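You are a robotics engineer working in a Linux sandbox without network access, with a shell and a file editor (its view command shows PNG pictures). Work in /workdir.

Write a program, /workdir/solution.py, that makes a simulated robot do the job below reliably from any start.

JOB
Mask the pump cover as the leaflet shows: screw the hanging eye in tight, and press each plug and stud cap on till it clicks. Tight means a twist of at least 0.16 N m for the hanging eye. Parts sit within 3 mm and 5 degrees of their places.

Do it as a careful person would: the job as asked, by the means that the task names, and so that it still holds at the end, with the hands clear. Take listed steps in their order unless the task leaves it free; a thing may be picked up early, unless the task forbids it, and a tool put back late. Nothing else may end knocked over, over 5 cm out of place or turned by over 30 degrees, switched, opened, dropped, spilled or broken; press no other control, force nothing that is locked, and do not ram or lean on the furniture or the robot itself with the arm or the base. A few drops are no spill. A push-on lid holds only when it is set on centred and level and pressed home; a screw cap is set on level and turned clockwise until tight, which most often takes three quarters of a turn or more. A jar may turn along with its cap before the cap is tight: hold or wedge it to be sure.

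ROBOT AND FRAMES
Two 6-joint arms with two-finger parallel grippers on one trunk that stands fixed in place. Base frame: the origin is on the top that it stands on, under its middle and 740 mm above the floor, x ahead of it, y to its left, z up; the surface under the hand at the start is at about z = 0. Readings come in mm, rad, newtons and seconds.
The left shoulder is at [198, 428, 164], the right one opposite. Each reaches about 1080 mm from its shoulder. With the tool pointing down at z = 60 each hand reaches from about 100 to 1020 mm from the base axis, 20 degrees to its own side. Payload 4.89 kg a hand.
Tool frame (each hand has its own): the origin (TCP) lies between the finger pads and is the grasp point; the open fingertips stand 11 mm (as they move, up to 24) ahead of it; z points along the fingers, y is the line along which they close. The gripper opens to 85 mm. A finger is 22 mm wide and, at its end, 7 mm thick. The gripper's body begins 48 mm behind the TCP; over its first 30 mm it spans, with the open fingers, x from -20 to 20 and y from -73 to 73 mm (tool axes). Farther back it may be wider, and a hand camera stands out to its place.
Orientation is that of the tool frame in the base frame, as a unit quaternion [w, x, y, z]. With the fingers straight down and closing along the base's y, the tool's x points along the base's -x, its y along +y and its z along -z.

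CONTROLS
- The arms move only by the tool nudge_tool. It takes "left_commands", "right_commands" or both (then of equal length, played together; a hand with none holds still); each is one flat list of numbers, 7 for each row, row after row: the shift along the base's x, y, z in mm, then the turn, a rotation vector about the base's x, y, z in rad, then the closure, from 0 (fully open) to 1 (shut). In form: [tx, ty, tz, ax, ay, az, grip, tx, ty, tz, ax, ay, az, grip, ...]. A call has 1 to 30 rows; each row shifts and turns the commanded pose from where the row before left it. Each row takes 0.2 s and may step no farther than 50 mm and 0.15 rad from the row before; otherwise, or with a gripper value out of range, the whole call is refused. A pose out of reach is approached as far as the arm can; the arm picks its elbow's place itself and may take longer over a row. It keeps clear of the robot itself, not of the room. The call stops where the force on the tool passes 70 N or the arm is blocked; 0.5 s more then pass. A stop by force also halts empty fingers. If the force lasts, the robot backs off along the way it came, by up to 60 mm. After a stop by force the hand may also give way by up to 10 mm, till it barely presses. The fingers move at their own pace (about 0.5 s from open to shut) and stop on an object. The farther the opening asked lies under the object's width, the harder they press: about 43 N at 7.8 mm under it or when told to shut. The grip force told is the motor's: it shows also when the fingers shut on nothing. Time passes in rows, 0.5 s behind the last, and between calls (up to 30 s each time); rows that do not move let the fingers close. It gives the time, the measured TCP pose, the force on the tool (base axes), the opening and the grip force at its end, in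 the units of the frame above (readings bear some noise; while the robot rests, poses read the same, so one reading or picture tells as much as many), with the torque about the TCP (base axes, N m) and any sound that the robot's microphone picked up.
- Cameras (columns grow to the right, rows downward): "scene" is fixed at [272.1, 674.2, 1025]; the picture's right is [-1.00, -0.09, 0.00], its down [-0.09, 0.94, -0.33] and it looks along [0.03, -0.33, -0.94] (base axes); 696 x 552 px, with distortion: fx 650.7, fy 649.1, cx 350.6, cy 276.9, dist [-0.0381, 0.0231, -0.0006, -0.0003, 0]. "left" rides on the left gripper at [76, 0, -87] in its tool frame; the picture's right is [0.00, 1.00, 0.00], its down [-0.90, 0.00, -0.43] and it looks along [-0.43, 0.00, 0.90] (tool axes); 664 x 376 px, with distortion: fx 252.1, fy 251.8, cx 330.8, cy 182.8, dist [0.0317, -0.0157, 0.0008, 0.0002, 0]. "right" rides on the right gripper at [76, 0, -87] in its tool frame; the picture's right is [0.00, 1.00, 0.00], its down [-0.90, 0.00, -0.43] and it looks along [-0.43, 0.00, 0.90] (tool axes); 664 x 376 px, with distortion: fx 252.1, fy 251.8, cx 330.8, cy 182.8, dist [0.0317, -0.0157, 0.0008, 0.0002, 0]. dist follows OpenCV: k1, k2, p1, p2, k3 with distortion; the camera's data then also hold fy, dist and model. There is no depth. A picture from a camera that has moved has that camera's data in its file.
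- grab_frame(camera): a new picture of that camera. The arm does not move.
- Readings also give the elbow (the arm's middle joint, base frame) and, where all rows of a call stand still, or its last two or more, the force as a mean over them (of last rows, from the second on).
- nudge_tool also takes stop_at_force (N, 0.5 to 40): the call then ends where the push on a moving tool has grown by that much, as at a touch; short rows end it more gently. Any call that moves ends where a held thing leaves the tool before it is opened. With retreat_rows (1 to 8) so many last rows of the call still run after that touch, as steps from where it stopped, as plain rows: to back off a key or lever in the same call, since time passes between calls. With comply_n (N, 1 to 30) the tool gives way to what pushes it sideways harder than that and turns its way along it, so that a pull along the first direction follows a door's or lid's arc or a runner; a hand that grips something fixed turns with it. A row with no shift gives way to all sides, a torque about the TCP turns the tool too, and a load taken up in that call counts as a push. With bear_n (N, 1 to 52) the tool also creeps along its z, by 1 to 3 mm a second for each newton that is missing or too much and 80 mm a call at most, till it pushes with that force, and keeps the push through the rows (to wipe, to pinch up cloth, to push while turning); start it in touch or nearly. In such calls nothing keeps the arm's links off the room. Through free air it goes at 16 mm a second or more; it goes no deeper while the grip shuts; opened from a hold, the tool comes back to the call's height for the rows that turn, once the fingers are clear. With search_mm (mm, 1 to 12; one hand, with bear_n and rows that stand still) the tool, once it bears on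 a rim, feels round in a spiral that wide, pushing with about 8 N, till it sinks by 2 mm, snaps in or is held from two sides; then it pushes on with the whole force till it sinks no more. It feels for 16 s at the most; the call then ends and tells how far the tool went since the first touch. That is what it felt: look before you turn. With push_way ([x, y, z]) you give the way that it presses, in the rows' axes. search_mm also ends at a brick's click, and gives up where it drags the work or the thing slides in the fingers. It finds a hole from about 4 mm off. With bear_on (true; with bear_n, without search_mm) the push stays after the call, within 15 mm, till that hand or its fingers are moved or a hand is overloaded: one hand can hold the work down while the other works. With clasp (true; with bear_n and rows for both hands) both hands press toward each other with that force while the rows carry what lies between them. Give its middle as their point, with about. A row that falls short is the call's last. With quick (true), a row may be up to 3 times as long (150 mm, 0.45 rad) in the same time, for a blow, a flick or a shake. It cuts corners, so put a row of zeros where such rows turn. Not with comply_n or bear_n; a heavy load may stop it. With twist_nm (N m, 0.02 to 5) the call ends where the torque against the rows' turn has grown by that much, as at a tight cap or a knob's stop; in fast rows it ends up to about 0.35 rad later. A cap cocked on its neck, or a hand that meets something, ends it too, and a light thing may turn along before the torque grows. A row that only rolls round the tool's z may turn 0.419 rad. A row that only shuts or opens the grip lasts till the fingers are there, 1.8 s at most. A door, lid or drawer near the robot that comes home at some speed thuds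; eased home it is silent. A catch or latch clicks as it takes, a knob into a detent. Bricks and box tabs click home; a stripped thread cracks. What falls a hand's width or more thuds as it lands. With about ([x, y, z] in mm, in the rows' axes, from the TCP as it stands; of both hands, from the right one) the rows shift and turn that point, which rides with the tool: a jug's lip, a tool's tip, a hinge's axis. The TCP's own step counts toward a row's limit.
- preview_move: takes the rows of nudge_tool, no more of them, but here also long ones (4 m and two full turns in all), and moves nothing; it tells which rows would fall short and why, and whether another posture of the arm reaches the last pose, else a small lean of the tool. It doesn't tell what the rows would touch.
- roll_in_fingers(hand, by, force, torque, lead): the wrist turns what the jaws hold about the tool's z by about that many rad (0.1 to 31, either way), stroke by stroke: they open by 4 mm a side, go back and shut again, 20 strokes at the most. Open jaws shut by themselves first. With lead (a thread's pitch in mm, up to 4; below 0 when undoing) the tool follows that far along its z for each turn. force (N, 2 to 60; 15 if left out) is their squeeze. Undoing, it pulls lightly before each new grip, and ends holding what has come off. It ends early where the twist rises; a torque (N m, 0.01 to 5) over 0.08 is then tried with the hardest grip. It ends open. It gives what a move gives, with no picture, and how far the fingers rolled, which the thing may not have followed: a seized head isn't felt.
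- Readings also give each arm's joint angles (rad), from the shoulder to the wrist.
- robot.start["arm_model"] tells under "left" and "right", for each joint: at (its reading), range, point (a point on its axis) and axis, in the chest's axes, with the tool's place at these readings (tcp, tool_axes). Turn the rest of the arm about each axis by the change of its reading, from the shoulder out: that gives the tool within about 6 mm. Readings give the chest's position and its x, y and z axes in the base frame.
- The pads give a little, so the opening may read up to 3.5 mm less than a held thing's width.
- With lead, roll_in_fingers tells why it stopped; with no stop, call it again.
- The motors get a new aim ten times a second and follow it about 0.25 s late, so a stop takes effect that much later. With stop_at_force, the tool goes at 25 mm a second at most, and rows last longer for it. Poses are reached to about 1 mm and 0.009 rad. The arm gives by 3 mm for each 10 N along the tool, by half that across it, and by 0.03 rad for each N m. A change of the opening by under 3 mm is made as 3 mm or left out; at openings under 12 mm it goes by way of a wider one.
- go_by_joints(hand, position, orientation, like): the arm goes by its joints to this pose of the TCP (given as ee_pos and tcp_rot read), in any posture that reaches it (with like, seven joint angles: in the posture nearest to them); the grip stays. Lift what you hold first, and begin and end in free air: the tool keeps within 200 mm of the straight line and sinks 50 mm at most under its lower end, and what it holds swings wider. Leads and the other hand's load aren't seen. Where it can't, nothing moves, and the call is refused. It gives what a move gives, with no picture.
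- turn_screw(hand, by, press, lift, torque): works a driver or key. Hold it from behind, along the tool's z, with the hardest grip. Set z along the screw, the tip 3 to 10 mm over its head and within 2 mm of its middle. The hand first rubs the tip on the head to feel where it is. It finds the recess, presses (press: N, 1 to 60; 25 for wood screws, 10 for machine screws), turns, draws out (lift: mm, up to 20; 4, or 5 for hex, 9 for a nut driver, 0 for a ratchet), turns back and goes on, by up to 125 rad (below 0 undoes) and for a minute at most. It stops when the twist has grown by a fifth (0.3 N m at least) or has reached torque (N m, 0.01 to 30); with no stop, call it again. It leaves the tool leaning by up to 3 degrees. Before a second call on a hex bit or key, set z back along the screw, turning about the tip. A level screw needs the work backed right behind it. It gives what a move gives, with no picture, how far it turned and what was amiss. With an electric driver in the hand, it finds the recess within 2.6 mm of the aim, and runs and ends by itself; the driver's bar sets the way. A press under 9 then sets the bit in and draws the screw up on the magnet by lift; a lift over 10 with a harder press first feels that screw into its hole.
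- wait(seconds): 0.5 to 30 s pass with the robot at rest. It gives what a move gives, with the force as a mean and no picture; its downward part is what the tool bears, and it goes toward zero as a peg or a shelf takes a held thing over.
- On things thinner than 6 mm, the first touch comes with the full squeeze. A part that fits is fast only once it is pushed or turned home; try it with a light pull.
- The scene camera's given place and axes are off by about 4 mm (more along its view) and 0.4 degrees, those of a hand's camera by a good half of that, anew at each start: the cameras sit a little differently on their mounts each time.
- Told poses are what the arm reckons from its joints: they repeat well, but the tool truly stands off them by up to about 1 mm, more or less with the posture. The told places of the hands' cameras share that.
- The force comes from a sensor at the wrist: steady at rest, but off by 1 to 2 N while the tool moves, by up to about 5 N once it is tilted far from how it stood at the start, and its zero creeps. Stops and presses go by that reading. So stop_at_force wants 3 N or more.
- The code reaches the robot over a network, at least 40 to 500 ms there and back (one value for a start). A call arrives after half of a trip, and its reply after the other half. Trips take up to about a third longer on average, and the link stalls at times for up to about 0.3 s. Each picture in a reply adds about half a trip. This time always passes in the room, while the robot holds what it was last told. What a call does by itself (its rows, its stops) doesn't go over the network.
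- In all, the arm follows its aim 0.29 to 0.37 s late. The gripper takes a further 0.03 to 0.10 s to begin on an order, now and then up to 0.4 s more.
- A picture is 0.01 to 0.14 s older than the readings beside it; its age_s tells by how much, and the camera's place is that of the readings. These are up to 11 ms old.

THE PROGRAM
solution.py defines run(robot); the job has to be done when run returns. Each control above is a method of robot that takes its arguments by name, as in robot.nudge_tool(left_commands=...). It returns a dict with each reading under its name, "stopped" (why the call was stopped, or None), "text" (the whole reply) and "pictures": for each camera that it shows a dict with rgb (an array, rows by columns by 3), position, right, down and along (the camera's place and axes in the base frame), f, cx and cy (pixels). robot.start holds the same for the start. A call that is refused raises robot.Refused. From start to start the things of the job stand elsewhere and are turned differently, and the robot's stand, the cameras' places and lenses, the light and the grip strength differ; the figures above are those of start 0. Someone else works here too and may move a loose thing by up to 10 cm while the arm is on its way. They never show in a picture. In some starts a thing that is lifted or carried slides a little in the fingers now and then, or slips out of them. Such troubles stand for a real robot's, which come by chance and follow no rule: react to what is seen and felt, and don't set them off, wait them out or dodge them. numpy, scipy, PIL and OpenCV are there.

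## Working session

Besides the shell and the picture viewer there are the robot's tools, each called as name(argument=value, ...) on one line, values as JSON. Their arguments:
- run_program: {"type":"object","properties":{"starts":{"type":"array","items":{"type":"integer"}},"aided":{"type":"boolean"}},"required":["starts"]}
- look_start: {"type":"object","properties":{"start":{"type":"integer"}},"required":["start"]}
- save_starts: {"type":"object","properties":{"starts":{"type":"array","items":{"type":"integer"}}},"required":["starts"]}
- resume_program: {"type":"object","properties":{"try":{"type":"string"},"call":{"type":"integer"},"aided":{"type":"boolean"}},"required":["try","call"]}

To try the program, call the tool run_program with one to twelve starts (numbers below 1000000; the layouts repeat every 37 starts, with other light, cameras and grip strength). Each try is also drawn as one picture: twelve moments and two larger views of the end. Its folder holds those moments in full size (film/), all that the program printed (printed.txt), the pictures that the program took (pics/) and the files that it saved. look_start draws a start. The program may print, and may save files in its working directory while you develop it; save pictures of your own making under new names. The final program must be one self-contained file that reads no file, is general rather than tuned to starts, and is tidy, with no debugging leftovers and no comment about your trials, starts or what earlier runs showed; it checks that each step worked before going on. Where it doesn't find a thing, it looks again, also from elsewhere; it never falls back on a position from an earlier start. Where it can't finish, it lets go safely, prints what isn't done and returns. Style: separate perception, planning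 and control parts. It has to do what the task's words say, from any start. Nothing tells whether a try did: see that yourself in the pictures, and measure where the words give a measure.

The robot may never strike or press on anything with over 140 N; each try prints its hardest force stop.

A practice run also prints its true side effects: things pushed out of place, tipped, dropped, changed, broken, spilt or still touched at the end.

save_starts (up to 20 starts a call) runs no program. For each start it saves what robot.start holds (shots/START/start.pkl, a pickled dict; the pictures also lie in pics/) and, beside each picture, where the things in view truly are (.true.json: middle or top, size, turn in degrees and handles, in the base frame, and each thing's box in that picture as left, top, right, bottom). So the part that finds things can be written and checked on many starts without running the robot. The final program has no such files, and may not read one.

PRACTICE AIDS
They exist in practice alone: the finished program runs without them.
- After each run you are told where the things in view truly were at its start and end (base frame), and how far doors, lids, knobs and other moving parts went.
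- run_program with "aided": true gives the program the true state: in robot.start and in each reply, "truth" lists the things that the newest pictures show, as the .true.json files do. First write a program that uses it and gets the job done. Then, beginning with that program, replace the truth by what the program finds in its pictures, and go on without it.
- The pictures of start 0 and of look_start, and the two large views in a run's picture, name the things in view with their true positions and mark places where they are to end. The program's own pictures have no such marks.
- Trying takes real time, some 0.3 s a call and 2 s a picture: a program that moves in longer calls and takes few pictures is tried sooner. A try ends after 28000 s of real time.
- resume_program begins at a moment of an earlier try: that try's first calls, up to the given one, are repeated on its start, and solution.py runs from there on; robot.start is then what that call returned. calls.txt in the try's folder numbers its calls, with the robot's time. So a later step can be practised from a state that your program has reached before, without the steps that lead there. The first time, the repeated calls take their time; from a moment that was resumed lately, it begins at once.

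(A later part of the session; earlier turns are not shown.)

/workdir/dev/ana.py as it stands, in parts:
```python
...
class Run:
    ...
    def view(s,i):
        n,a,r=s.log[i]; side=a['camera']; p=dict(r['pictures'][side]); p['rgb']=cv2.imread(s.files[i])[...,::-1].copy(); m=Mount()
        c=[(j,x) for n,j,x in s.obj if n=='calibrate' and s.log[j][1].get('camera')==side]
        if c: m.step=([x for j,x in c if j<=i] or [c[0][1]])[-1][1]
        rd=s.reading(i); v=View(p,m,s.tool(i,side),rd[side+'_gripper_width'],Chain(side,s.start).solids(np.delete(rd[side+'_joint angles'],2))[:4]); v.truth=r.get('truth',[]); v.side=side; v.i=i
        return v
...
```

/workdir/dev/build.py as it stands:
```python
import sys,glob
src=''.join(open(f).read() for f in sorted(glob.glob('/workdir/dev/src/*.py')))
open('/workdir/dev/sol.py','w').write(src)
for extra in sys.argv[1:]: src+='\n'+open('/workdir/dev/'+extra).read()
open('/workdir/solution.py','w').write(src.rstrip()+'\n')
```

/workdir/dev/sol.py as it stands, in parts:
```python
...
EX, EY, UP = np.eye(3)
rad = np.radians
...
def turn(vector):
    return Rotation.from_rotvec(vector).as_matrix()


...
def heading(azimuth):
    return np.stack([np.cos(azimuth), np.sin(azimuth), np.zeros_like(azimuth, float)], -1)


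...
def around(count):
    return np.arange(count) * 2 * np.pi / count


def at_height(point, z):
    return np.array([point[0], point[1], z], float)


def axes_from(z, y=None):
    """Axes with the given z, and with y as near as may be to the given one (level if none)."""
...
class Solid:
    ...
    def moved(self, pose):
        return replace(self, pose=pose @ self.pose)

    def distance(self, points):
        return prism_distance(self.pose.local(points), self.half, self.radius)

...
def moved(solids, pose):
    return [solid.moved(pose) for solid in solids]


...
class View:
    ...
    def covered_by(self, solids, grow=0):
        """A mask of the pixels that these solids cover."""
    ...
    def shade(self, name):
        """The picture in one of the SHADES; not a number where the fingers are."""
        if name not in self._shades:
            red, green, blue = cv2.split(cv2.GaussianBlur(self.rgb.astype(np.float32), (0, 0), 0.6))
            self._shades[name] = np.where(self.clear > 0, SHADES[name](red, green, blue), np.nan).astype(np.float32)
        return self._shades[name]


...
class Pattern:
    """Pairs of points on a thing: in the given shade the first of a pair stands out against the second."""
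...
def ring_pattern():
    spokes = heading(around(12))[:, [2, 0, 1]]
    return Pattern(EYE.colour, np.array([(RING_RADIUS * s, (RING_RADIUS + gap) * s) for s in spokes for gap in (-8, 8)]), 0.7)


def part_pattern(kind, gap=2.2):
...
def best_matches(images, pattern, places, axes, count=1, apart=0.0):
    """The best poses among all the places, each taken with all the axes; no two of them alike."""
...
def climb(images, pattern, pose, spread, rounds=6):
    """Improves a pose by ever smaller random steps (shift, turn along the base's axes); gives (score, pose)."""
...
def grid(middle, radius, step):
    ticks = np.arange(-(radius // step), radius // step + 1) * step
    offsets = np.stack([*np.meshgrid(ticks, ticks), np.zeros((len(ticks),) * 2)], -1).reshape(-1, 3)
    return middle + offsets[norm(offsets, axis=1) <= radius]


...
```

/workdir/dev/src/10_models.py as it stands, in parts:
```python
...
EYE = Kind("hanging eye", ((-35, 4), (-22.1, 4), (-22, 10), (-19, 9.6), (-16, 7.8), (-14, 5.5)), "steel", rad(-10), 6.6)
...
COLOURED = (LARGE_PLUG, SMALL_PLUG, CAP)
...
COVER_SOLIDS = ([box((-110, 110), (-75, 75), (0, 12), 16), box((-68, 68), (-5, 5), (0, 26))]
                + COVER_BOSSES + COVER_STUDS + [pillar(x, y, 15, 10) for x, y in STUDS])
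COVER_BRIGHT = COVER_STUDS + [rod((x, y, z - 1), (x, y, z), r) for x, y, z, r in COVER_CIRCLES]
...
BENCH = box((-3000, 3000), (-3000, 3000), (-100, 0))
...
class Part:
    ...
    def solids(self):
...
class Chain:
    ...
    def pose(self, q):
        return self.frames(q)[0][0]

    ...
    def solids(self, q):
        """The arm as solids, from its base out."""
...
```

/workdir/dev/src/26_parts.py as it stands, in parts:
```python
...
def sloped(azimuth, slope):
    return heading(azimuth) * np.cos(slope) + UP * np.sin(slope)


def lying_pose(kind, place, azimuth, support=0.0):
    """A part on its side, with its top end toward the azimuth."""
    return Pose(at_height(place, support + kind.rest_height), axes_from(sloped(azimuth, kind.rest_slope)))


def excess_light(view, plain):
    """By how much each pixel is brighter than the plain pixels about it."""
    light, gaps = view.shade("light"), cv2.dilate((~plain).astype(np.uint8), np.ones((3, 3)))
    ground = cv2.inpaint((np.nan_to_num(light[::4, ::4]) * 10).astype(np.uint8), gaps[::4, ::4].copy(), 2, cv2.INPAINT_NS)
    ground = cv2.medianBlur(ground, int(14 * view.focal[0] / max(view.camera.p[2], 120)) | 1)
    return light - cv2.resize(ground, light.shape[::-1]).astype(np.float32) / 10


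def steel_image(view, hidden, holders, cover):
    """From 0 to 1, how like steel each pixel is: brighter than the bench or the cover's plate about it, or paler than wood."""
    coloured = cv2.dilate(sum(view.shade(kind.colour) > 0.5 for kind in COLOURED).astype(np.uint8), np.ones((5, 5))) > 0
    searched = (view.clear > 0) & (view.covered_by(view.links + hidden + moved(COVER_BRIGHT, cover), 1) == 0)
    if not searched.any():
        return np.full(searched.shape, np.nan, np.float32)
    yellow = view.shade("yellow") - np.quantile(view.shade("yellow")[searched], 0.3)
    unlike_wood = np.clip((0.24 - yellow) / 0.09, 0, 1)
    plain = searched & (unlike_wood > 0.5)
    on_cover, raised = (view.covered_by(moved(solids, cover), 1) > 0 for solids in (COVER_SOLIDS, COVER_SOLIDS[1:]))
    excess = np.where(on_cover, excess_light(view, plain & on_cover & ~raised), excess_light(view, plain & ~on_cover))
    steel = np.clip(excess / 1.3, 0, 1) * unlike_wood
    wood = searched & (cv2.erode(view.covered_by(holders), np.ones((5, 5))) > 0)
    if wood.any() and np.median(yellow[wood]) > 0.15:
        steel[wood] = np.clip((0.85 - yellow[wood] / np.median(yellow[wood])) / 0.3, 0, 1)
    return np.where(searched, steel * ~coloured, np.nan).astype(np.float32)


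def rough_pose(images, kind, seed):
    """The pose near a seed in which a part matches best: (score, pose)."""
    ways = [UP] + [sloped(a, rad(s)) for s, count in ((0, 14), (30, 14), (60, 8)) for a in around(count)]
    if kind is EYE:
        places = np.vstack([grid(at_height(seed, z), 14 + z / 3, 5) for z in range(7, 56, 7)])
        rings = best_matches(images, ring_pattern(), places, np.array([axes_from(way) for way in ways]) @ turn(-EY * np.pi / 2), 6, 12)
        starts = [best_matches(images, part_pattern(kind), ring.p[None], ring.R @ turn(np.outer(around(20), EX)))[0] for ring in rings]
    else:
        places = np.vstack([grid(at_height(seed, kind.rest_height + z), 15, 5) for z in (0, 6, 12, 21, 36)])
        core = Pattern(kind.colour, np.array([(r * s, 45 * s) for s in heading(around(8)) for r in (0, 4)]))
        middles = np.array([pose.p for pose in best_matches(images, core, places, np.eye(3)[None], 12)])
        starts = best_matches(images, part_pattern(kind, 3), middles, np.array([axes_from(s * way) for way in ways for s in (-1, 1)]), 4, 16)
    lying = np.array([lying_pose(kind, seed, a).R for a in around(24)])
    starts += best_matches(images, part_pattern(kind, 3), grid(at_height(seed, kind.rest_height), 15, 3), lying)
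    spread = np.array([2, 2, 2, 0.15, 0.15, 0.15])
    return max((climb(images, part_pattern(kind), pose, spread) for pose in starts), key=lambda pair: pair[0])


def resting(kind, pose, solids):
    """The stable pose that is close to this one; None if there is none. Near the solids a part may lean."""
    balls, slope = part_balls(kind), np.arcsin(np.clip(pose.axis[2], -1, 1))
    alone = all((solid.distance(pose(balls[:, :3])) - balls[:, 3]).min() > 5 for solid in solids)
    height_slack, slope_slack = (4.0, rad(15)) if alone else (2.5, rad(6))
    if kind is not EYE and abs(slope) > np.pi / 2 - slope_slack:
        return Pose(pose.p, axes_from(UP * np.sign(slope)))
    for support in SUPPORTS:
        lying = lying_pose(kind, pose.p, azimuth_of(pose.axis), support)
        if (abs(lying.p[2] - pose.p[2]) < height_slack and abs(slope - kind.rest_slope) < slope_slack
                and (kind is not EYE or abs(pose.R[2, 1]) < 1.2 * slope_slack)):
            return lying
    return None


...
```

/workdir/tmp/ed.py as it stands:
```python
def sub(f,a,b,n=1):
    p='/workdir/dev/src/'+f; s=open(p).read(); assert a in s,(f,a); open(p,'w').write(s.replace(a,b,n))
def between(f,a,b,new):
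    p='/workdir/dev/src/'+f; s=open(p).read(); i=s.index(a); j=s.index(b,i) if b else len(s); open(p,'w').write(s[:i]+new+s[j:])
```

```bash
cd /workdir && cat dev/src/30_motion.py dev/src/32_plan.py
```

```text
# ======================================================================================
# Planning: free space
# ======================================================================================

HOVER = 45.0        # how far from a grasp or a place the hand stops before it comes straight in


class Space:
    """Tells where one arm can go among given solids, with a given opening and maybe a part in hand.

    Rooms are least distances, one for each of a row of poses; they are capped, and below zero in a collision.
    """
    LINK_MARGIN, SELF_MARGIN, CAP = 15.0, 36.0, 40.0

    def __init__(self, chain, solids, opening, held=None):
        self.chain, self.solids, self.opening = chain, solids, opening
        self.poses = Pose.row([solid.pose for solid in solids])
        self.halves, self.radii, self.margins = map(np.array, zip(*((solid.half, solid.radius, solid.margin) for solid in solids)))
        self.hand = hand_balls(round(opening))
        if held is not None:
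            balls = part_balls(held.kind)
            self.hand = np.vstack([self.hand, np.c_[held.pose(balls[:, :3]), balls[:, 3]]])

    def _room(self, points, radii, cap=CAP, margin=0.0):
        room, middles, margins = np.full(len(points), cap), points.mean(1), np.maximum(self.margins, margin)
        spans = (norm(points - middles[:, None], axis=-1) + radii).max(1)
        local = np.einsum("nsi,sij->nsj", middles[:, None] - self.poses.p, self.poses.R)
        near = prism_distance(local, self.halves, self.radii) - spans[:, None] - margins < cap
        for k in np.flatnonzero(near.any(0)):
            gaps = (self.solids[k].distance(points[near[:, k]]) - radii).min(1)
            room[near[:, k]] = np.minimum(room[near[:, k]], gaps - margins[k])
        return room

    @staticmethod
    def _placed(tools, balls):
        return tools.p[:, None] + balls[:, :3] @ np.swapaxes(tools.R, 1, 2), balls[:, 3]

    def pad_room(self, tools, cap=CAP):
        return self._room(*self._placed(tools, self.hand[self.hand[:, 2] > -15]), cap)

    def body_room(self, tools, cap=CAP):
        return self._room(*self._placed(tools, self.hand[self.hand[:, 2] <= -15]), cap)

    def hand_room(self, tools, cap=CAP):
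        return np.minimum(self.pad_room(tools, cap), self.body_room(tools, cap))

    def link_room(self, q):
        """The room of the arm's links beyond their margins, from the solids and from each other."""
        tools, links = self.chain.frames(q)

        def string(chosen):
            shares = [np.linspace(0, 1, 2 + int(norm(b[0] - a[0]) / 40))[:, None] for a, b, _ in chosen]
            return (np.concatenate([a[:, None] + s * (b - a)[:, None] for (a, b, _), s in zip(chosen, shares)], 1),
                    np.concatenate([np.full(len(s), r) for (_, _, r), s in zip(chosen, shares)]))

        def off_link(link, points, radii):
            a, b, radius = link
            along = (b - a)[:, None]
            share = np.clip(dot(points - a[:, None], along) / dot(along, along), 0, 1)
            return (norm(points - a[:, None] - share[..., None] * along, axis=-1) - radii - radius).min(1)

        hand = self._placed(tools, self.hand[(self.hand[:, 3] >= 4) & (self.hand[:, 2] > -180)])
        gaps = [off_link(link, *hand) for link in links[:6]] + [off_link(link, *string(links[6:])) for link in links[:4]]
        room = np.minimum(self._room(*string(links[2:]), margin=self.LINK_MARGIN), np.min(gaps, 0) - self.SELF_MARGIN)
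        return np.where(self.chain.allowed(q), room, -100.0)

    def room(self, q):
        """The room of the whole arm, for rows of joint angles."""
        links = self.link_room(q)
        return np.minimum(self.hand_room(self.chain.frames(q)[0]), np.where(links < 0, links, np.inf))

    def shaft_room(self, tools, ways=UP):
        """The room of the whole arm as the tool goes from each pose straight out to where it hovers."""
        low, high = self.chain.joints(tools), self.chain.joints(tools.shifted(ways * HOVER))
        room = np.where(np.abs(high - low).max(1) < 1.5, self.hand_room(tools, 15.0), -100.0)
        for q in (low, high, self.chain.joints(tools.shifted(ways * HOVER / 3)), self.chain.joints(tools.shifted(ways * HOVER / 1.5))):
            if (room > 0).any():
                room[room > 0] = np.minimum(room[room > 0], self.room(q[room > 0]))
        return room

    def _free(self, a, b, margin):
        """Whether the straight way in joint space keeps the margin, which tapers off at tight ends."""
        count = 2 + int(np.abs(b - a).max() / 0.05)
        shares = np.linspace(0, 1, count)
        if count > 12 and self.room(a + shares[3:-3:4, None] * (b - a)).min() < min(0, *self.room([a, b])) - 1:
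            return False
        room = self.room(a + shares[:, None] * (b - a))
        steps = np.arange(count)
        wanted = np.minimum(margin, np.minimum(room[0] - 1 + 2 * steps, room[-1] - 1 + 2 * steps[::-1]))
        return bool((room >= wanted).all())

    def routes(self, start, goal, margin=15.0):
        """Free ways from start to goal as joint waypoints: the straight one, then those with one or two detours."""
        if self._free(start, goal, margin):
            yield [start, goal]
        rng = np.random.default_rng(0)
        vias = []
        for spread in np.repeat([0.15, 0.3, 0.5, 0.8], 60):
            via = start + rng.uniform(-0.1, 1.1, 6 if spread > 0.2 else 1) * (goal - start) + rng.normal(0, spread, 6) * [0.7, 0.6, 0.6, 0.7, 0.5, 1]
            vias.append(via - [0, 0.1, 0.3, 0.4, 0, 0] * rng.uniform(0, 1.5, 1))
        vias = np.array(vias)
        vias = vias[self.room(vias) > margin]
        vias = vias[np.argsort(norm(vias - start, axis=1) + norm(vias - goal, axis=1))]
        from_start, to_goal = [], []
        for via in vias[:60]:
            first, second = self._free(start, via, margin), self._free(via, goal, margin)
            if first and second:
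                yield [start, via, goal]
            from_start += [via] * first
            to_goal += [via] * second
        for a, b in product(from_start[:8], to_goal[:8]):
            if self._free(a, b, margin):
                yield [start, a, b, goal]


def camera_pose(place, axes):
    """The tool pose with these axes that brings the camera to a place."""
    return Pose(place - axes @ CAMERA_IN_TOOL.p, axes)


def viewpoints(space, start, target, distance, count, variety=0.0):
    """Joint angles from which the camera sees a target, over the fingertips, from well spread directions.

    With variety the hand is also turned differently from view to view.
    """
    options = list(product(around(12), rad([-12, 18, 48]), (-0.45, 0, 0.45), (1, 1.3, 1.7)))
    axes, farther = np.array([pointing_down(*option[:2]) for option in options]), np.array(options)[:, 3]
    offsets = np.array([R @ [-0.3, aside, 0.954] * distance * far for R, (_, _, aside, far) in zip(axes, options)])
    joints = space.chain.joints(camera_pose(target - offsets, axes))
    lines = target - offsets[:, None] * np.linspace(0.2, 1, 12)[:, None]
    hidden = np.min([solid.distance(lines).min(1) for solid in space.solids + space.chain.solids(start)[:2]], 0) < 8
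    merit = np.where(space.room(joints) > 20, 0.0, -np.inf) - 0.6 * (farther - 1) - 1.5 * hidden
    sights, chosen = unit(offsets), []
    for _ in range(count):
        gain = merit - 0.08 * np.abs(joints - (joints[chosen[-1]] if chosen else start)).max(1)
        if chosen:
            gain += np.arccos(np.clip(sights @ sights[chosen].T, -1, 1)).min(1).clip(0, 0.7)
            gain += variety * norm(axes[:, None] - axes[chosen], axis=(2, 3)).min(1)
        else:
            gain -= np.arccos(-sights[:, 2].clip(-1, 1))
        if not np.isfinite(gain.max()):
            raise Failure("no place to look from")
        chosen.append(int(gain.argmax()))
    return list(joints[chosen])


# ======================================================================================
# Planning: grasps, and places for the part in hand
# ======================================================================================

CLEARANCE = 1.2     # that the fingers keep from what a part rests on
RELEASE = 10.0      # by how much the fingers open to let go
GIVE = 15.0         # by how much the arm gives under a hard push
MOST_SLANT = rad(70)
TILTS = rad([0, 12, 24, 32, 39, 45, 50, 57])
GRIP_HEIGHTS = {LARGE_PLUG: (12,), SMALL_PLUG: (9, 12), CAP: (3, 6.5)}


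@dataclass(frozen=True, eq=False)
class Pinch:
    """A line through a part along which the pads can hold it, and the pieces of it that they must miss."""
    point: np.ndarray
    across: np.ndarray
    width: float
    merit: float = 0.0
    avoid: tuple = ()


@dataclass(frozen=True, eq=False)
class Grasp:
    tool: Pose
    opening: float
    merit: float
    way: np.ndarray         # along which the hand leaves, and against which it comes
    held: Part              # with its pose in the tool frame
    width: float
    direct: bool = False    # whether the part can go to its seat without being laid down and taken anew


@dataclass(frozen=True, eq=False)
class Placing:
    tool: Pose
    opening: float
    merit: float
    seat: Seat = None
    way = UP


def true_pinches(part):
    """Pinches that keep a part as it lies and leave its lower end free."""
    kind, pose = part.kind, part.pose
    if kind is EYE:
        shank, highest = tuple(part.solids()[1:]), unit(UP - pose.R[:, 0] * pose.R[2, 0])
        found = [Pinch(pose.p, pose.R @ [0, np.cos(swing), np.sin(swing)], kind.girth, -3 * abs(swing), shank)
                 for swing in rad([0, -22, 22, -45, 45])]
        found += [Pinch(pose.p + 7 * highest, pose.R[:, 0], 2 * RING_TUBE, 1, shank)]
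    else:
        standing = abs(pose.axis[2]) > 0.95
        lines = unit(np.cross(heading(around(24)[:12]) if standing else UP[None], pose.axis))
        found = [Pinch(pose(UP * height), line, kind.girth) for line in lines for height in GRIP_HEIGHTS[kind]]
    return [pinch for pinch in found if abs(pinch.across[2]) < 0.65]


def makeshift_pinches(part):
    """Level pinches that do to lift a part out of a tight place, though it may turn in them."""
    kind, pose = part.kind, part.pose
    middle, way = pose(UP * (kind.top - kind.foot) / 2), azimuth_of(pose.axis)
    length = (kind.top + kind.foot) * norm(pose.axis[:2])
    if kind is EYE:
        lowest = min(pose(UP * RING_RADIUS)[2], pose(-UP * kind.foot)[2])
        return [Pinch(at_height(middle, lowest), heading(way + skew), length + 2, -4 * abs(skew)) for skew in rad([0, -12, 12])]
    return [Pinch(middle + shift * pose.axis, heading(way + np.pi / 2), kind.girth) for shift in (0, -5, -10)] + [
        Pinch(middle, heading(way + skew), length * np.cos(skew) + kind.girth * abs(np.sin(skew)), -1 - abs(np.sin(2 * skew)))
        for skew in rad(np.arange(-75, 76, 15))]


def raised_clear(spaces, tools, way):
    """Tool poses, moved along way as far as the pads need for their clearance."""
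    for _ in range(3):
        lack = CLEARANCE - np.min([space.pad_room(tools, CLEARANCE) for space in spaces], 0)
        tools = tools.shifted(np.outer(lack, way))
    return tools


def grasps(chain, solids, part, pinches):
    """The grasps at these pinches that have room among the solids, best first."""
    found = []
    for pinch, gap in product(pinches, (6.0, 3.0)):
        opened, shut = (Space(chain, solids + list(pinch.avoid), pinch.width + 2 * more) for more in (gap, 0))
        tip, down = tip_reach(pinch.width), unit(pinch.across * pinch.across[2] - UP)
        turns = [axes_from(down, side * pinch.across) @ turn(EY * tilt) for side in (-1, 1) for tilt in np.r_[TILTS, -TILTS[1:]]]
        tools = Pose.row([Pose(pinch.point - axes @ [x, 0, tip - 8], axes) for axes in turns for x in (0, -3, 3, -6, 6)])
        tools = raised_clear([opened, shut], tools, -down)
        x, _, z = (tools.inverse() @ Pose(pinch.point)).p.T
        overlap = np.minimum(PAD_HALF_WIDTH - np.abs(x), tip - z)
        free = np.minimum(opened.hand_room(tools, CLEARANCE), shut.hand_room(tools, CLEARANCE)) > CLEARANCE - 0.3
        merits = np.where(free & (overlap > 2.2), np.minimum(overlap, 4) + 0.15 * overlap, -np.inf).reshape(len(turns), -1)
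        tools, merits = tools[merits.argmax(1) + np.arange(len(turns)) * merits.shape[1]], merits.max(1)
        merits += pinch.merit + 0.4 * gap + 0.2 * opened.body_room(tools, 10.0) - 0.5 * np.arccos(-tools.axis[:, 2].clip(-1, 1))
        merits += 0.08 * opened.link_room(chain.joints(tools)).clip(0, 15)
        for ways in (np.tile(UP, (len(turns), 1)), -tools.axis):
            for k in np.flatnonzero(np.isfinite(merits) & (opened.shaft_room(tools, ways) > CLEARANCE - 0.3)):
                held = replace(part, pose=tools[k].inverse() @ part.pose)
                found.append(Grasp(tools[k], opened.opening, merits[k] - 2 * (1 - ways[k, 2]), ways[k], held, pinch.width))
                merits[k] = -np.inf
    return sorted(found, key=lambda grasp: -grasp.merit)


def slant_of(held):
    """By how much the hand leans when the part in it stands upright."""
    return angle_between(held.pose.axis, -UP)


def seatings(chain, solids, held, width, cover, seats):
    """The ways to stand the part in hand in one of the seats, best first."""
    space, options = Space(chain, solids, width + RELEASE), list(product(seats, around(24)))
    tools = Pose.row([seated_pose(cover, seat, seat.entry, yaw) for seat, yaw in options]) @ held.pose.inverse()
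    room, sunk = space.shaft_room(tools), tools.shifted(np.outer([seat.entry - seat.depth for seat, _ in options], UP))
    merits = (0.5 * np.minimum(room, 4) + 0.2 * space.body_room(tools, 12.0) + 0.3 * space.hand_room(sunk, 4.0).clip(-3, 4) - 1.2
              + 0.05 * space.link_room(chain.joints(tools)).clip(0, 20))
    return [Placing(tools[k], space.opening, merits[k], options[k][0]) for k in np.argsort(-merits) if room[k] > 1.5]


def direct_grasps(chain, solids, candidates, cover, seats):
    """Those of the grasps from which the part can be stood in a seat, rated with that in mind, best first."""
    found = []
    for grasp in [grasp for grasp in candidates if slant_of(grasp.held) <= MOST_SLANT][:24]:
        placings = seatings(chain, solids, grasp.held, grasp.width, cover, seats)
        if placings:
            ease = placings[0].merit + 0.04 * min(len(placings), 12) - 2 * max(slant_of(grasp.held) - 1, 0)
            found.append(replace(grasp, merit=grasp.merit + ease, direct=True))
    return sorted(found, key=lambda grasp: -grasp.merit)


def lay_down(held, width):
    """How the part in hand is let go over the origin: (tool pose, its rest pose, its fall); None if it would fall far."""
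    kind = held.kind
    rests = [lying_pose(kind, np.zeros(3), 0.0) @ Pose(np.zeros(3), turn(UP * spin)) for spin in around(2 if kind is EYE else 72)]
    rests = Pose.row(rests + [Pose(UP * kind.foot)] * (kind is LARGE_PLUG))
    tools = rests @ held.pose.inverse()
    falls = np.maximum(CLEARANCE - Space(None, [BENCH], width).hand_room(tools), 0)
    best = np.argmin(falls + 10 * tools.axis[:, 2] + 10 * np.abs(tools.R[:, 2, 1]) - 10 * rests.axis[:, 2])
    return (tools[best].shifted(UP * falls[best]), rests[best], falls[best]) if falls[best] < 12 else None


def layings(chain, solids, held, width, spots):
    """Ways to put the part in hand down at one of the spots, with how it then rests; the first spots first."""
    space, way = Space(chain, solids, width + RELEASE), lay_down(held, width)
    for spot in spots if way else []:
        tool, rest, fall = way
        shifts = Pose.row([Pose(at_height(spot, 0), turn(UP * yaw)) for yaw in around(12)])
        tools = shifts @ tool
        roomy = (space.shaft_room(tools.shifted(UP)) > CLEARANCE) & (space.link_room(chain.joints(tools)) > 10)
        for k in np.flatnonzero(roomy):
            yield Placing(tools[k], space.opening, -fall), Part(held.kind, shifts[k] @ rest)


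def pressings(chain, solids, top):
    """Tool poses with the shut fingertips on a point, best first. They lean only where they must, and then touch it with their lower edge."""
    options = list(product(rad([0, 8, -8, 16, -16, 24, -24]), around(24)))
    axes = np.array([pointing_down(azimuth, tilt) for tilt, azimuth in options])
    tilts, space = np.array(options)[:, 0], Space(chain, solids, 0)
    tools = Pose(top - axes[:, :, 2] * tip_reach(0) + axes[:, :, 0] * np.sign(tilts)[:, None] * (PAD_HALF_WIDTH - 1), axes)
    room = np.minimum(space.shaft_room(tools.shifted(-3 * UP)), space.link_room(chain.joints(tools.shifted(-GIVE * UP))))
    merits = 0.1 * np.minimum(room, 10) - 10 * np.abs(tilts)
    return [Placing(tools[k], 0.0, merits[k]) for k in np.argsort(-merits) if room[k] > 1.5]


EYE_OPENING = 44.0      # in which the ring turns freely


def turning_pose(axis, azimuth, tilt, by_rim):
    """The tool pose that has the standing eye between the pads: by its ring's rim, or by its faces above the collar."""
    axes = pointing_down(azimuth, tilt)
    if by_rim:
        height, reach = 54.0, tip_reach(EYE.girth) - 9
    else:
        height, reach = 50 + 4 * np.cos(tilt) + PAD_HALF_WIDTH * abs(np.sin(tilt)), tip_reach(2 * RING_TUBE) - 4
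    return Pose(at_height(axis, height) - axes[:, 2] * reach, axes)


@dataclass(frozen=True, eq=False)
class Sweep:
    """The clockwise strokes of a hand on the eye: each is made at a tilt, and ends with the tool at a pose."""
    tool: Pose
    tilt: float
    stroke: float
    merit: float
    opening, way = EYE_OPENING, UP

    @property
    def end(self):
        return azimuth_of(self.tool.R[:, 0])


def sweeps(chain, solids, axis):
    """Half turns about an upright axis, or else quarter turns, best first; the hand leans only where it must."""
    azimuths, space, found = around(48), Space(chain, solids, EYE_OPENING), []
    for tilt, (count, bonus) in product(rad([0, 15, -15, 30, -30, 42, -42]), ((24, 10), (12, 0))):
        tools = Pose.row([turning_pose(axis, azimuth, tilt, count < 24) for azimuth in azimuths])
        joints = chain.joints(tools)
        room = np.minimum(space.shaft_room(tools) + 3, np.minimum(space.body_room(tools), space.link_room(joints))).clip(0, 8)
        for first in range(48):
            run = np.arange(first, first + count + 1) % 48
            if room[run].min() > 4 and np.abs(np.diff(joints[run], axis=0)).max() < 0.5:
                merit = room[run].min() + bonus - 6 * abs(tilt) - np.abs(joints[run, 5]).max()
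                found.append(Sweep(tools[first], tilt, azimuths[count], merit))
    return sorted(found, key=lambda sweep: -sweep.merit)
```

```bash
cd /workdir && cat dev/src/34_planner.py; cat dev/ana.py; cat tmp/b3.py; cat dev/x_record.py; ls keep runs
```

```text
# ======================================================================================
# Planning: which arm does what
# ======================================================================================

class Planner:
    """Plans for either arm while the other one is parked. The near arm has the first turn."""
    PARKING = np.array([[2.36, -0.1, 0.7, 0.6, np.pi / 2, 0], [1.0, -0.4, 1.0, 0.6, np.pi / 2, 0]])

    def __init__(self, scene, chains, posture_of):
        self.scene, self.chains, self.parking = scene, chains, dict(zip(chains, self.PARKING))
        self.posture_of = posture_of    # gives the joint angles that a chain has now
        self.failed = []    # tool poses that did not work out

    @contextmanager
    def trying(self, tool):
        """Keeps a tool pose out of later plans if what is done with it fails."""
        try:
            yield
        except Failure:
            self.failed.append(tool)
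            raise

    def _solids(self, chain, without=None):
        other, = (other for other in self.chains if other is not chain)
        return self.scene.solids(without) + other.solids(self.parking[other])

    def _untried(self, options):
        return [option for option in options
                if not any(way < 10 and swing < 0.15 for way, swing in map(option.tool.gap, self.failed))]

    def _handiest(self, chain, placings):
        """The best of the placings, with the way to it counted in; None if there is none."""
        return max(self._untried(placings), default=None,
                   key=lambda placing: placing.merit - 0.2 * np.abs(chain.joints(placing.tool) - self.posture_of(chain)).max())

    def _grasps(self, chain, part, pinches):
        return self._untried(grasps(chain, self._solids(chain, part), part, pinches))

    def _direct(self, chain, part, pinches):
        seats = self.scene.free_seats(part.kind)
        return direct_grasps(chain, self._solids(chain, part), self._grasps(chain, part, pinches), self.scene.cover, seats)

    def _seater(self, kind):
        """The first arm that can bring a well held part of this kind to a free seat."""
        held = Part(kind, Pose(UP * 16, axes_from((-1, 0, -1))))
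        for chain in self.chains:
            if len(seatings(chain, self._solids(chain), held, kind.girth, self.scene.cover, self.scene.free_seats(kind))) > 1:
                return chain
        return self.chains[0]

    def laying(self, chain, held, width, near):
        """The place to put a held part down from which it is best taken to a seat; None if there is none."""
        seater, rated = self._seater(held.kind), []
        spots = sorted(self.scene.spots(near), key=lambda spot: norm((spot - seater.shoulder)[:2]) < 340)
        for placing, part in islice(layings(chain, self._solids(chain), held, width, spots), 48):
            if self._untried([placing]):
                onward = self._direct(seater, part, true_pinches(part)[:2])
                rated.append(replace(placing, merit=placing.merit + (onward[0].merit if onward else -20)))
            if sum(placing.merit > 0 for placing in rated) == 6:
                break
        return max(rated, key=lambda placing: placing.merit, default=None)

    def _best_grasp(self, chain, part, pinches):
        """With pinches given, a grasp from which the part can be laid down; else a direct one. None if there is none."""
        if pinches:
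            found = (grasp for grasp in self._grasps(chain, part, pinches(part)) if lay_down(grasp.held, grasp.width))
        else:
            found = self._direct(chain, part, true_pinches(part))
        return next(iter(found), None)

    def taking(self, parts, chains):
        """(chain, part, grasp) for the easiest next move of one of these parts, with one of these arms."""
        near, far = self.chains
        for chain, pinches in ((self._seater(parts[0].kind), None), (near, true_pinches), (far, None), (far, true_pinches),
                               (near, makeshift_pinches), (far, makeshift_pinches)):
            found = [(chain, part, grasp) for part in parts if chain in chains and (grasp := self._best_grasp(chain, part, pinches))]
            if found:
                return max(found, key=lambda plan: plan[2].merit)
        raise Failure(f"no way to take the {parts[0].kind.name}")

    def seating(self, chain, held, width):
        scene = self.scene
        placing = self._handiest(chain, seatings(chain, self._solids(chain), held, width, scene.cover, scene.free_seats(held.kind)))
        if placing is None:
            raise Failure(f"no way to seat the {held.kind.name} as it is held")
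        return placing

    def pressing(self, part, chains):
        """(chain, placing) for pressing on a standing part; the first arm that need hardly lean is taken."""
        found = []
        for chain in chains:
            placing = self._handiest(chain, pressings(chain, self._solids(chain, part), part.pose(UP * part.kind.top)))
            found += [(chain, placing)] if placing else []
            if found and found[-1][1].merit > -1.5:
                break
        if not found:
            raise Failure(f"no way to press the {part.kind.name}")
        return max(found, key=lambda pair: pair[1].merit)

    def sweep(self, eye, chains):
        """(chain, sweep) for turning the eye; the first arm that has good room is taken."""
        found = []
        for chain in chains:
            found += [(chain, sweep) for sweep in self._untried(sweeps(chain, self._solids(chain, eye), eye.pose.p))[:1]]
            if found and found[-1][1].merit > 10:
                break
        if not found:
            raise Failure("no room to turn the hanging eye")
        return max(found, key=lambda pair: pair[1].merit)


from data import *
KINDS={k.name:k for k in (EYE,)+COLOURED}
class Run:
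    def __init__(s,d):
        s.d=d=glob.glob(f'/workdir/runs/{d}' if '_' not in d else '/workdir/runs/'+d.replace('_','_start'))[0]; s.log=pickle.load(open(d+'/log.pkl','rb')); s.obj=pickle.load(open(d+'/obj.pkl','rb'))
        fs=[f for f in sorted(glob.glob(d+'/pics/*.png') or glob.glob(d.replace('runs','keep')+'/*.png'),key=lambda f:int(f.split('/')[-1].split('_')[0])) if '/000_' not in f]
        s.files=dict(zip([i for i,(n,a,r) in enumerate(s.log) if n=='grab_frame'],fs)); s.start=s.log[0][2]
    def reading(s,i):
        while 'left_ee_pos' not in s.log[i][2]: i-=1
        return s.log[i][2]
    def tool(s,i,side):
        r=s.reading(i); return Pose(np.array(r[side+'_ee_pos']),Rotation.from_quat(np.roll(r[side+'_tcp_rot'],-1)).as_matrix())
    def view(s,i):
        n,a,r=s.log[i]; side=a['camera']; p=dict(r['pictures'][side]); p['rgb']=cv2.imread(s.files[i])[...,::-1].copy(); m=Mount()
        c=[(j,x) for n,j,x in s.obj if n=='calibrate' and s.log[j][1].get('camera')==side]
        if c: m.step=([x for j,x in c if j<=i] or [c[0][1]])[-1][1]
        rd=s.reading(i); v=View(p,m,s.tool(i,side),rd[side+'_gripper_width'],Chain(side,s.start).solids(np.delete(rd[side+'_joint angles'],2))[:4]); v.truth=r.get('truth',[]); v.side=side; v.i=i
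        return v
    def views(s,a,b): return [s.view(i) for i in s.files if a<=i<=b]
    def of(s,name): return [(i,x) for n,i,x in s.obj if n==name]
def outline(v,kind,P):
    return P((eye_outline(v,P) if kind is EYE else hull_outline(v,P,kind.profile))[0])
def label(im,t):
    im=im.copy(); cv2.putText(im,str(t),(3,14),0,.45,(255,255,0),1); return im
import sys,time; sys.path.insert(0,'/workdir/dev')
from ana import *
def surveyed(R):
    V=R.views(0,R.of('calibrate')[0][0]); sc=Scene(R.start); sc.cover=Pose(*R.of('calibrate')[0][1][0]); sc.spot_leaflet(V); sc.spot_holders(V); return V,sc
def show(p,t): return f'[{p.pose(-8*UP)-t["centre"] if p.kind is EYE else p.pose.p-t["centre"]} el{np.degrees(np.arcsin(p.pose.axis[2].clip(-1,1))):.0f} s{p.support:.2f} l{p.likeness:.2f}]'
if __name__=='__main__':
  np.set_printoptions(precision=1)
  for r in sys.argv[1:]:
    R=Run(r); V,sc=surveyed(R); t=[t for v in V for t in v.truth if t['name']=='hanging eye'][0]; t0=time.time()
    F=find_parts(sc._images(V,EYE),EYE,sc.hiders(),sc.on_bench); o=f'{r} tilt{t["tilt"]} '+' '.join(show(p,t) for p in F)+f' {time.time()-t0:.0f}s'
    i=V[-1].i; W=[R.view(k) for k in list(R.files)[len(V):len(V)+3]]
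    F=find_parts(sc._images(W,EYE),EYE,sc.hiders(),lambda p:norm((p-t['centre'])[:2])<120); print(o,'| close',*(show(p,t) for p in F),flush=True)

import pickle as _pickle, time as _time, functools as _ft
np.set_printoptions(precision=1,suppress=True,linewidth=200)
_LOG=[]; _TR=[]
class _Recorder:
    def __init__(s, robot):
        s._r=robot; s.start=robot.start; s.Refused=robot.Refused; s.log=_LOG; _LOG.append(('start',{},s._strip(robot.start)))
    @staticmethod
    def _strip(r):
        r=dict(r); r['pictures']={k:{a:b for a,b in v.items() if a!='rgb'} for k,v in r.get('pictures',{}).items()}; return r
    def __getattr__(s, name):
        def call(**a):
            r=getattr(s._r,name)(**a); s.log.append((name,a,s._strip(r))); return r
        return call
def _t(*a): _TR.append(f'[{len(_LOG)-1}] '+' '.join(str(x) for x in a))
def _deg(x): return f'{np.degrees(x):.0f}'
def _d(x):
    if isinstance(x,Part): return f'<{x.kind.colour} {x.pose.p} az{_deg(azimuth_of(x.pose.axis))} el{_deg(np.arcsin(np.clip(x.pose.axis[2],-1,1)))} s{x.support:.2f} l{x.likeness:.2f}>'
    if isinstance(x,Grasp): return f'{"direct" if x.direct else "relay"} tilt{_deg(np.arccos(-x.tool.R[2,2].clip(-1,1))*np.sign(x.tool.R[2,0]))} slant{_deg(slant_of(x.held))} w{x.width:.0f}/{x.opening:.0f} m{x.merit:.1f}'+('' if x.way[2]>.999 else ' axial')
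    if isinstance(x,Placing): return f'{x.tool.p} m{x.merit:.1f} lean{_deg(np.arccos(-x.tool.R[2,2].clip(-1,1))*np.sign(x.tool.R[2,0]))}'+(f' seat{SEATS.index(x.seat)}' if x.seat else '')
    if isinstance(x,Sweep): return f'tilt{_deg(x.tilt)} end{_deg(x.end)} stroke{_deg(x.stroke)} m{x.merit:.1f}'
    if isinstance(x,Fit): return f'{x.pose.p} yaw{np.degrees(azimuth_of(x.pose.R[:,0])):.2f} s{x.support:.2f} n{x.seen}'
    if isinstance(x,Pose): return f'{x.p}'
    if isinstance(x,Chain): return x.side
    if isinstance(x,Seat): return f'seat{SEATS.index(x)}'
    if isinstance(x,tuple): return ' '.join(map(_d,x))
    return str(x)
_OBJ=[]
def _wrap(owner,name,show=lambda a,r:_d(r),keep=None):
    f=getattr(owner,name) if owner else globals()[name]
    def g(*a,**k):
        c=_time.process_time()
        try: r=f(*a,**k)
        except Failure as e:
            if not hasattr(e,'told'): e.told=1; _t('!!',name,e)
            raise
        c=_time.process_time()-c
        if show: _t(name,show(a,r),f'({c:.0f}s)' if c>3 else '')
        if keep: _OBJ.append((name,len(_LOG)-1,keep(a,r)))
        return r
    setattr(owner,name,g) if owner else globals().__setitem__(name,g)
_pp=lambda P:(P.p,P.R)
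_wrap(None,'calibrate',lambda a,r:_d(r)+f' mount{a[0][0].mount.step[:3]}',lambda a,r:(_pp(r.pose),a[0][0].mount.step.copy()))
_wrap(None,'fit_cover',lambda a,r:f'd{r.pose.p-a[1].p} {np.degrees(r.pose.gap(a[1])[1]):.2f} s{r.support:.2f} n{r.seen}')
_wrap(Scene,'review',lambda a,r:' '.join(map(_d,a[0].loose)) if len(a)<3 else '')
_wrap(Scene,'standing_part',lambda a,r:_d(r)+(f' d{r.pose.p-seated_pose(a[0].cover,a[2],a[2].depth).p}' if r else ''),lambda a,r:(SEATS.index(a[2]),_pp(a[0].cover)))
for _n in ('taking','laying','seating','pressing','sweep'): _wrap(Planner,_n)
for _n in ('press','screw','lay'): _wrap(Worker,_n)
_wrap(Worker,'pick',lambda a,r:f'w{a[0].arm.opening}',lambda a,r:(a[1].kind.name,_pp(a[1].pose),_pp(a[0].grasp.tool)))
_wrap(Worker,'lead_in',lambda a,r:f'{r} off{a[0].arm.pose.p-a[1].p} F{a[0].arm.force}',lambda a,r:(_pp(a[1]),r))
_wrap(Worker,'stroke',lambda a,r:f'{r[0]} pull{r[1]} '+' '.join(f"{x[2][a[0].arm.side+'_moment'][2]:.2f}" for x in _LOG[-4:]))
_wrap(Arm,'feel_for_hole',lambda a,r:f'{a[0].pose.p} '+str(a[0].link.reading['stopped'])[:70])
for _n in ('withdraw','hover_over','back_off','stand_in_seat'): _wrap(Worker,_n,None)
_travel=Worker.travel
def _tv(s,*a,**k):
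    r=_travel(s,*a,**k)
    if not r: _t('no way',s.arm.side,s.chain.pose(a[0]).p)
    return r
Worker.travel=_tv
_wrap(Job,'inspect')
for _n in ('fit_next','check_all'): _wrap(Job,_n,None)
_run=run
def run(robot):
    rec=_Recorder(robot); t=_time.time(); c=_time.process_time()
    try: _run(rec)
    finally:
        _pickle.dump(rec.log,open('log.pkl','wb')); _pickle.dump(_OBJ,open('obj.pkl','wb')); open('trace.txt','w').write('\n'.join(_TR)+'\n')
        print('wall',round(_time.time()-t),'cpu',round(_time.process_time()-c),'calls',len(_LOG),'failures',[l.split('!! ')[1] for l in _TR if '!!' in l])
keep:
026_start10
026_start11
026_start12
026_start13
026_start14
026_start15
026_start16
026_start3
026_start6
026_start7
026_start8
026_start9
029_start0
029_start1
029_start16
029_start2
029_start23
029_start5
029_start8
029_start9

runs:
002_start1
004_start12
005_start12
006_start1
007_start1
008_start1
009_start13
010_start13
011_start13
012_start1
013_start1
014_start0
014_start4
015_start0
015_start4
016_start22
016_start4
017_start0
017_start1
017_start10
017_start11
017_start12
017_start2
017_start3
017_start5
017_start6
017_start7
017_start8
017_start9
018_start13
018_start14
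018_start15
018_start16
018_start17
018_start18
018_start19
018_start20
018_start21
018_start23
018_start24
018_start25
019_start26
019_start27
019_start28
019_start29
019_start30
019_start32
019_start33
019_start34
019_start35
019_start36
020_start25
021_start25
022_start25
023_start0
023_start1
023_start11
023_start14
023_start17
023_start2
023_start22
023_start25
023_start36
023_start4
023_start5
023_start9
024_start2
025_start4
026_start10
026_start11
026_start12
026_start13
026_start14
026_start15
026_start16
026_start3
026_start6
026_start7
026_start8
026_start9
027_start12
027_start13
027_start14
027_start18
027_start19
027_start20
027_start21
027_start23
027_start24
027_start26
027_start27
027_start28
028_start19
029_start0
029_start1
029_start16
029_start2
029_start23
029_start5
029_start8
029_start9
```

```bash
cd /workdir && export OMP_NUM_THREADS=1 && cp -r dev/src tmp/src_ctx7 && cat > tmp/e1.py <<'EOF'
from ed import *
between('26_parts.py','def steel_image','def resting','''def steel_image(view, hidden, holders, cover):
    """From 0 to 1, how like steel each pixel is: brighter than the bench or the cover's plate about it, or paler than wood."""
    coloured = cv2.dilate(sum(view.shade(kind.colour) > 0.5 for kind in COLOURED).astype(np.uint8), np.ones((5, 5))) > 0
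    searched = (view.clear > 0) & (view.covered_by(view.links + moved(COVER_BRIGHT, cover), 1) + view.covered_by(hidden, 3) == 0)
    if not searched.any():
        return np.full(searched.shape, np.nan, np.float32)
    yellow = view.shade("yellow") - np.quantile(view.shade("yellow")[searched], 0.3)
    unlike_wood = np.clip((0.24 - yellow) / 0.09, 0, 1)
    plain = searched & (unlike_wood > 0.5)
    by_cover, raised = (view.covered_by(moved(solids, cover), 2) for solids in (COVER_SOLIDS, COVER_SOLIDS[1:]))
    on_cover = cv2.erode(by_cover, np.ones((9, 9))) > 0
    over_plate = np.where(by_cover, excess_light(view, plain & on_cover & (raised == 0)), np.inf)
    over_bench = np.where(on_cover, np.inf, excess_light(view, plain & (by_cover == 0)))
    steel = np.clip(np.minimum(over_plate, over_bench) / 1.3, 0, 1) * unlike_wood
    wood = searched & (cv2.erode(view.covered_by(holders), np.ones((5, 5))) > 0)
    if wood.any() and np.median(yellow[wood]) > 0.15:
        steel[wood] = np.clip((0.85 - yellow[wood] / np.median(yellow[wood])) / 0.3, 0, 1)
    return np.where(searched, steel * ~coloured, np.nan).astype(np.float32)


def shank_ways(ring, solids):
    """The axes of an eye with this ring whose shank does not go through the bench or the solids."""
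    axes = ring.R @ turn(np.outer(around(20), EX))
    shanks = ring.p - axes[:, None, :, 2] * np.array([[20], [32]])
    room = np.min([solid.distance(shanks).min(1) for solid in [BENCH, *solids]], 0)
    return axes[room >= min(-1, room.max())]


def rough_pose(images, kind, seed, solids):
    """The pose near a seed in which a part matches best: (score, pose)."""
    ways = [UP] + [sloped(a, rad(s)) for s, count in ((0, 14), (30, 14), (60, 8)) for a in around(count)]
    if kind is EYE:
        places = np.vstack([grid(at_height(seed, z), 14 + z / 3, 5) for z in range(7, 56, 7)])
        rings = best_matches(images, ring_pattern(), places, np.array([axes_from(way) for way in ways]) @ turn(-EY * np.pi / 2), 6, 12)
        starts = [best_matches(images, part_pattern(kind), ring.p[None], shank_ways(ring, solids))[0] for ring in rings]
    else:
        places = np.vstack([grid(at_height(seed, kind.rest_height + z), 15, 5) for z in (0, 6, 12, 21, 36)])
        core = Pattern(kind.colour, np.array([(r * s, 45 * s) for s in heading(around(8)) for r in (0, 4)]))
        middles = np.array([pose.p for pose in best_matches(images, core, places, np.eye(3)[None], 12)])
        starts = best_matches(images, part_pattern(kind, 3), middles, np.array([axes_from(s * way) for way in ways for s in (-1, 1)]), 4, 16)
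    lying = np.array([lying_pose(kind, seed, a).R for a in around(24)])
    starts += best_matches(images, part_pattern(kind, 3), grid(at_height(seed, kind.rest_height), 15, 3), lying)
    spread = np.array([2, 2, 2, 0.15, 0.15, 0.15])
    return max((climb(images, part_pattern(kind), pose, spread) for pose in starts), key=lambda pair: pair[0])


''')
sub('26_parts.py','rough_pose(images, kind, seed)\n','rough_pose(images, kind, seed, hiders)\n')
EOF
(cd tmp && python3 e1.py) && python3 dev/build.py x_record.py && time python3 tmp/c4.py 0 1 5 8 9 16 2 23
```

```text
0 [267. 218.  20.] | d11.4 s0.32 l0.52 | d109.3 s0.24 l0.29 1s
0 [267. 218.  20.] | d1.2 s0.34 l0.54 2s
1 [236. 206.  19.] | d6.3 s0.32 l0.62 1s
1 [236. 206.  19.] | d7.1 s0.34 l0.59 | d25.6 s0.30 l0.34 2s
5 [320. 123.  21.] | d15.1 s0.47 l0.57 1s
5 [320. 123.  21.] | d15.1 s0.44 l0.58 1s
8 [ 379. -227.   26.] | d12.2 s0.23 l0.36 1s
8 [ 379. -227.   26.] | d16.1 s0.29 l0.38 1s
9 [304. 339.  20.] | d16.6 s0.41 l0.57 | d41.7 s0.26 l0.37 | d23.3 s0.22 l0.26 3s
9 [304. 339.  20.] | d16.2 s0.32 l0.60 | d42.8 s0.24 l0.34 2s
16 [358. 209.  15.] | d16.2 s0.46 l0.64 | d43.1 s0.23 l0.31 | d36.5 s0.17 l0.27 3s
16 [358. 209.  15.] | d15.9 s0.52 l0.60 | d45.9 s0.25 l0.43 | d40.6 s0.25 l0.40 2s
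2 [335.  91.   8.] | d0.7 s0.53 l0.56 2s
2 [335.  91.   8.] | d0.7 s0.59 l0.57 2s
23 [291. 108.   8.] | d1.4 s0.46 l0.60 1s
23 [291. 108.   8.] | d1.0 s0.53 l0.58 | d108.6 s0.19 l0.50 | d83.7 s0.18 l0.44 2s
real	0m40.493s
user	0m40.261s
sys	0m0.644s
```

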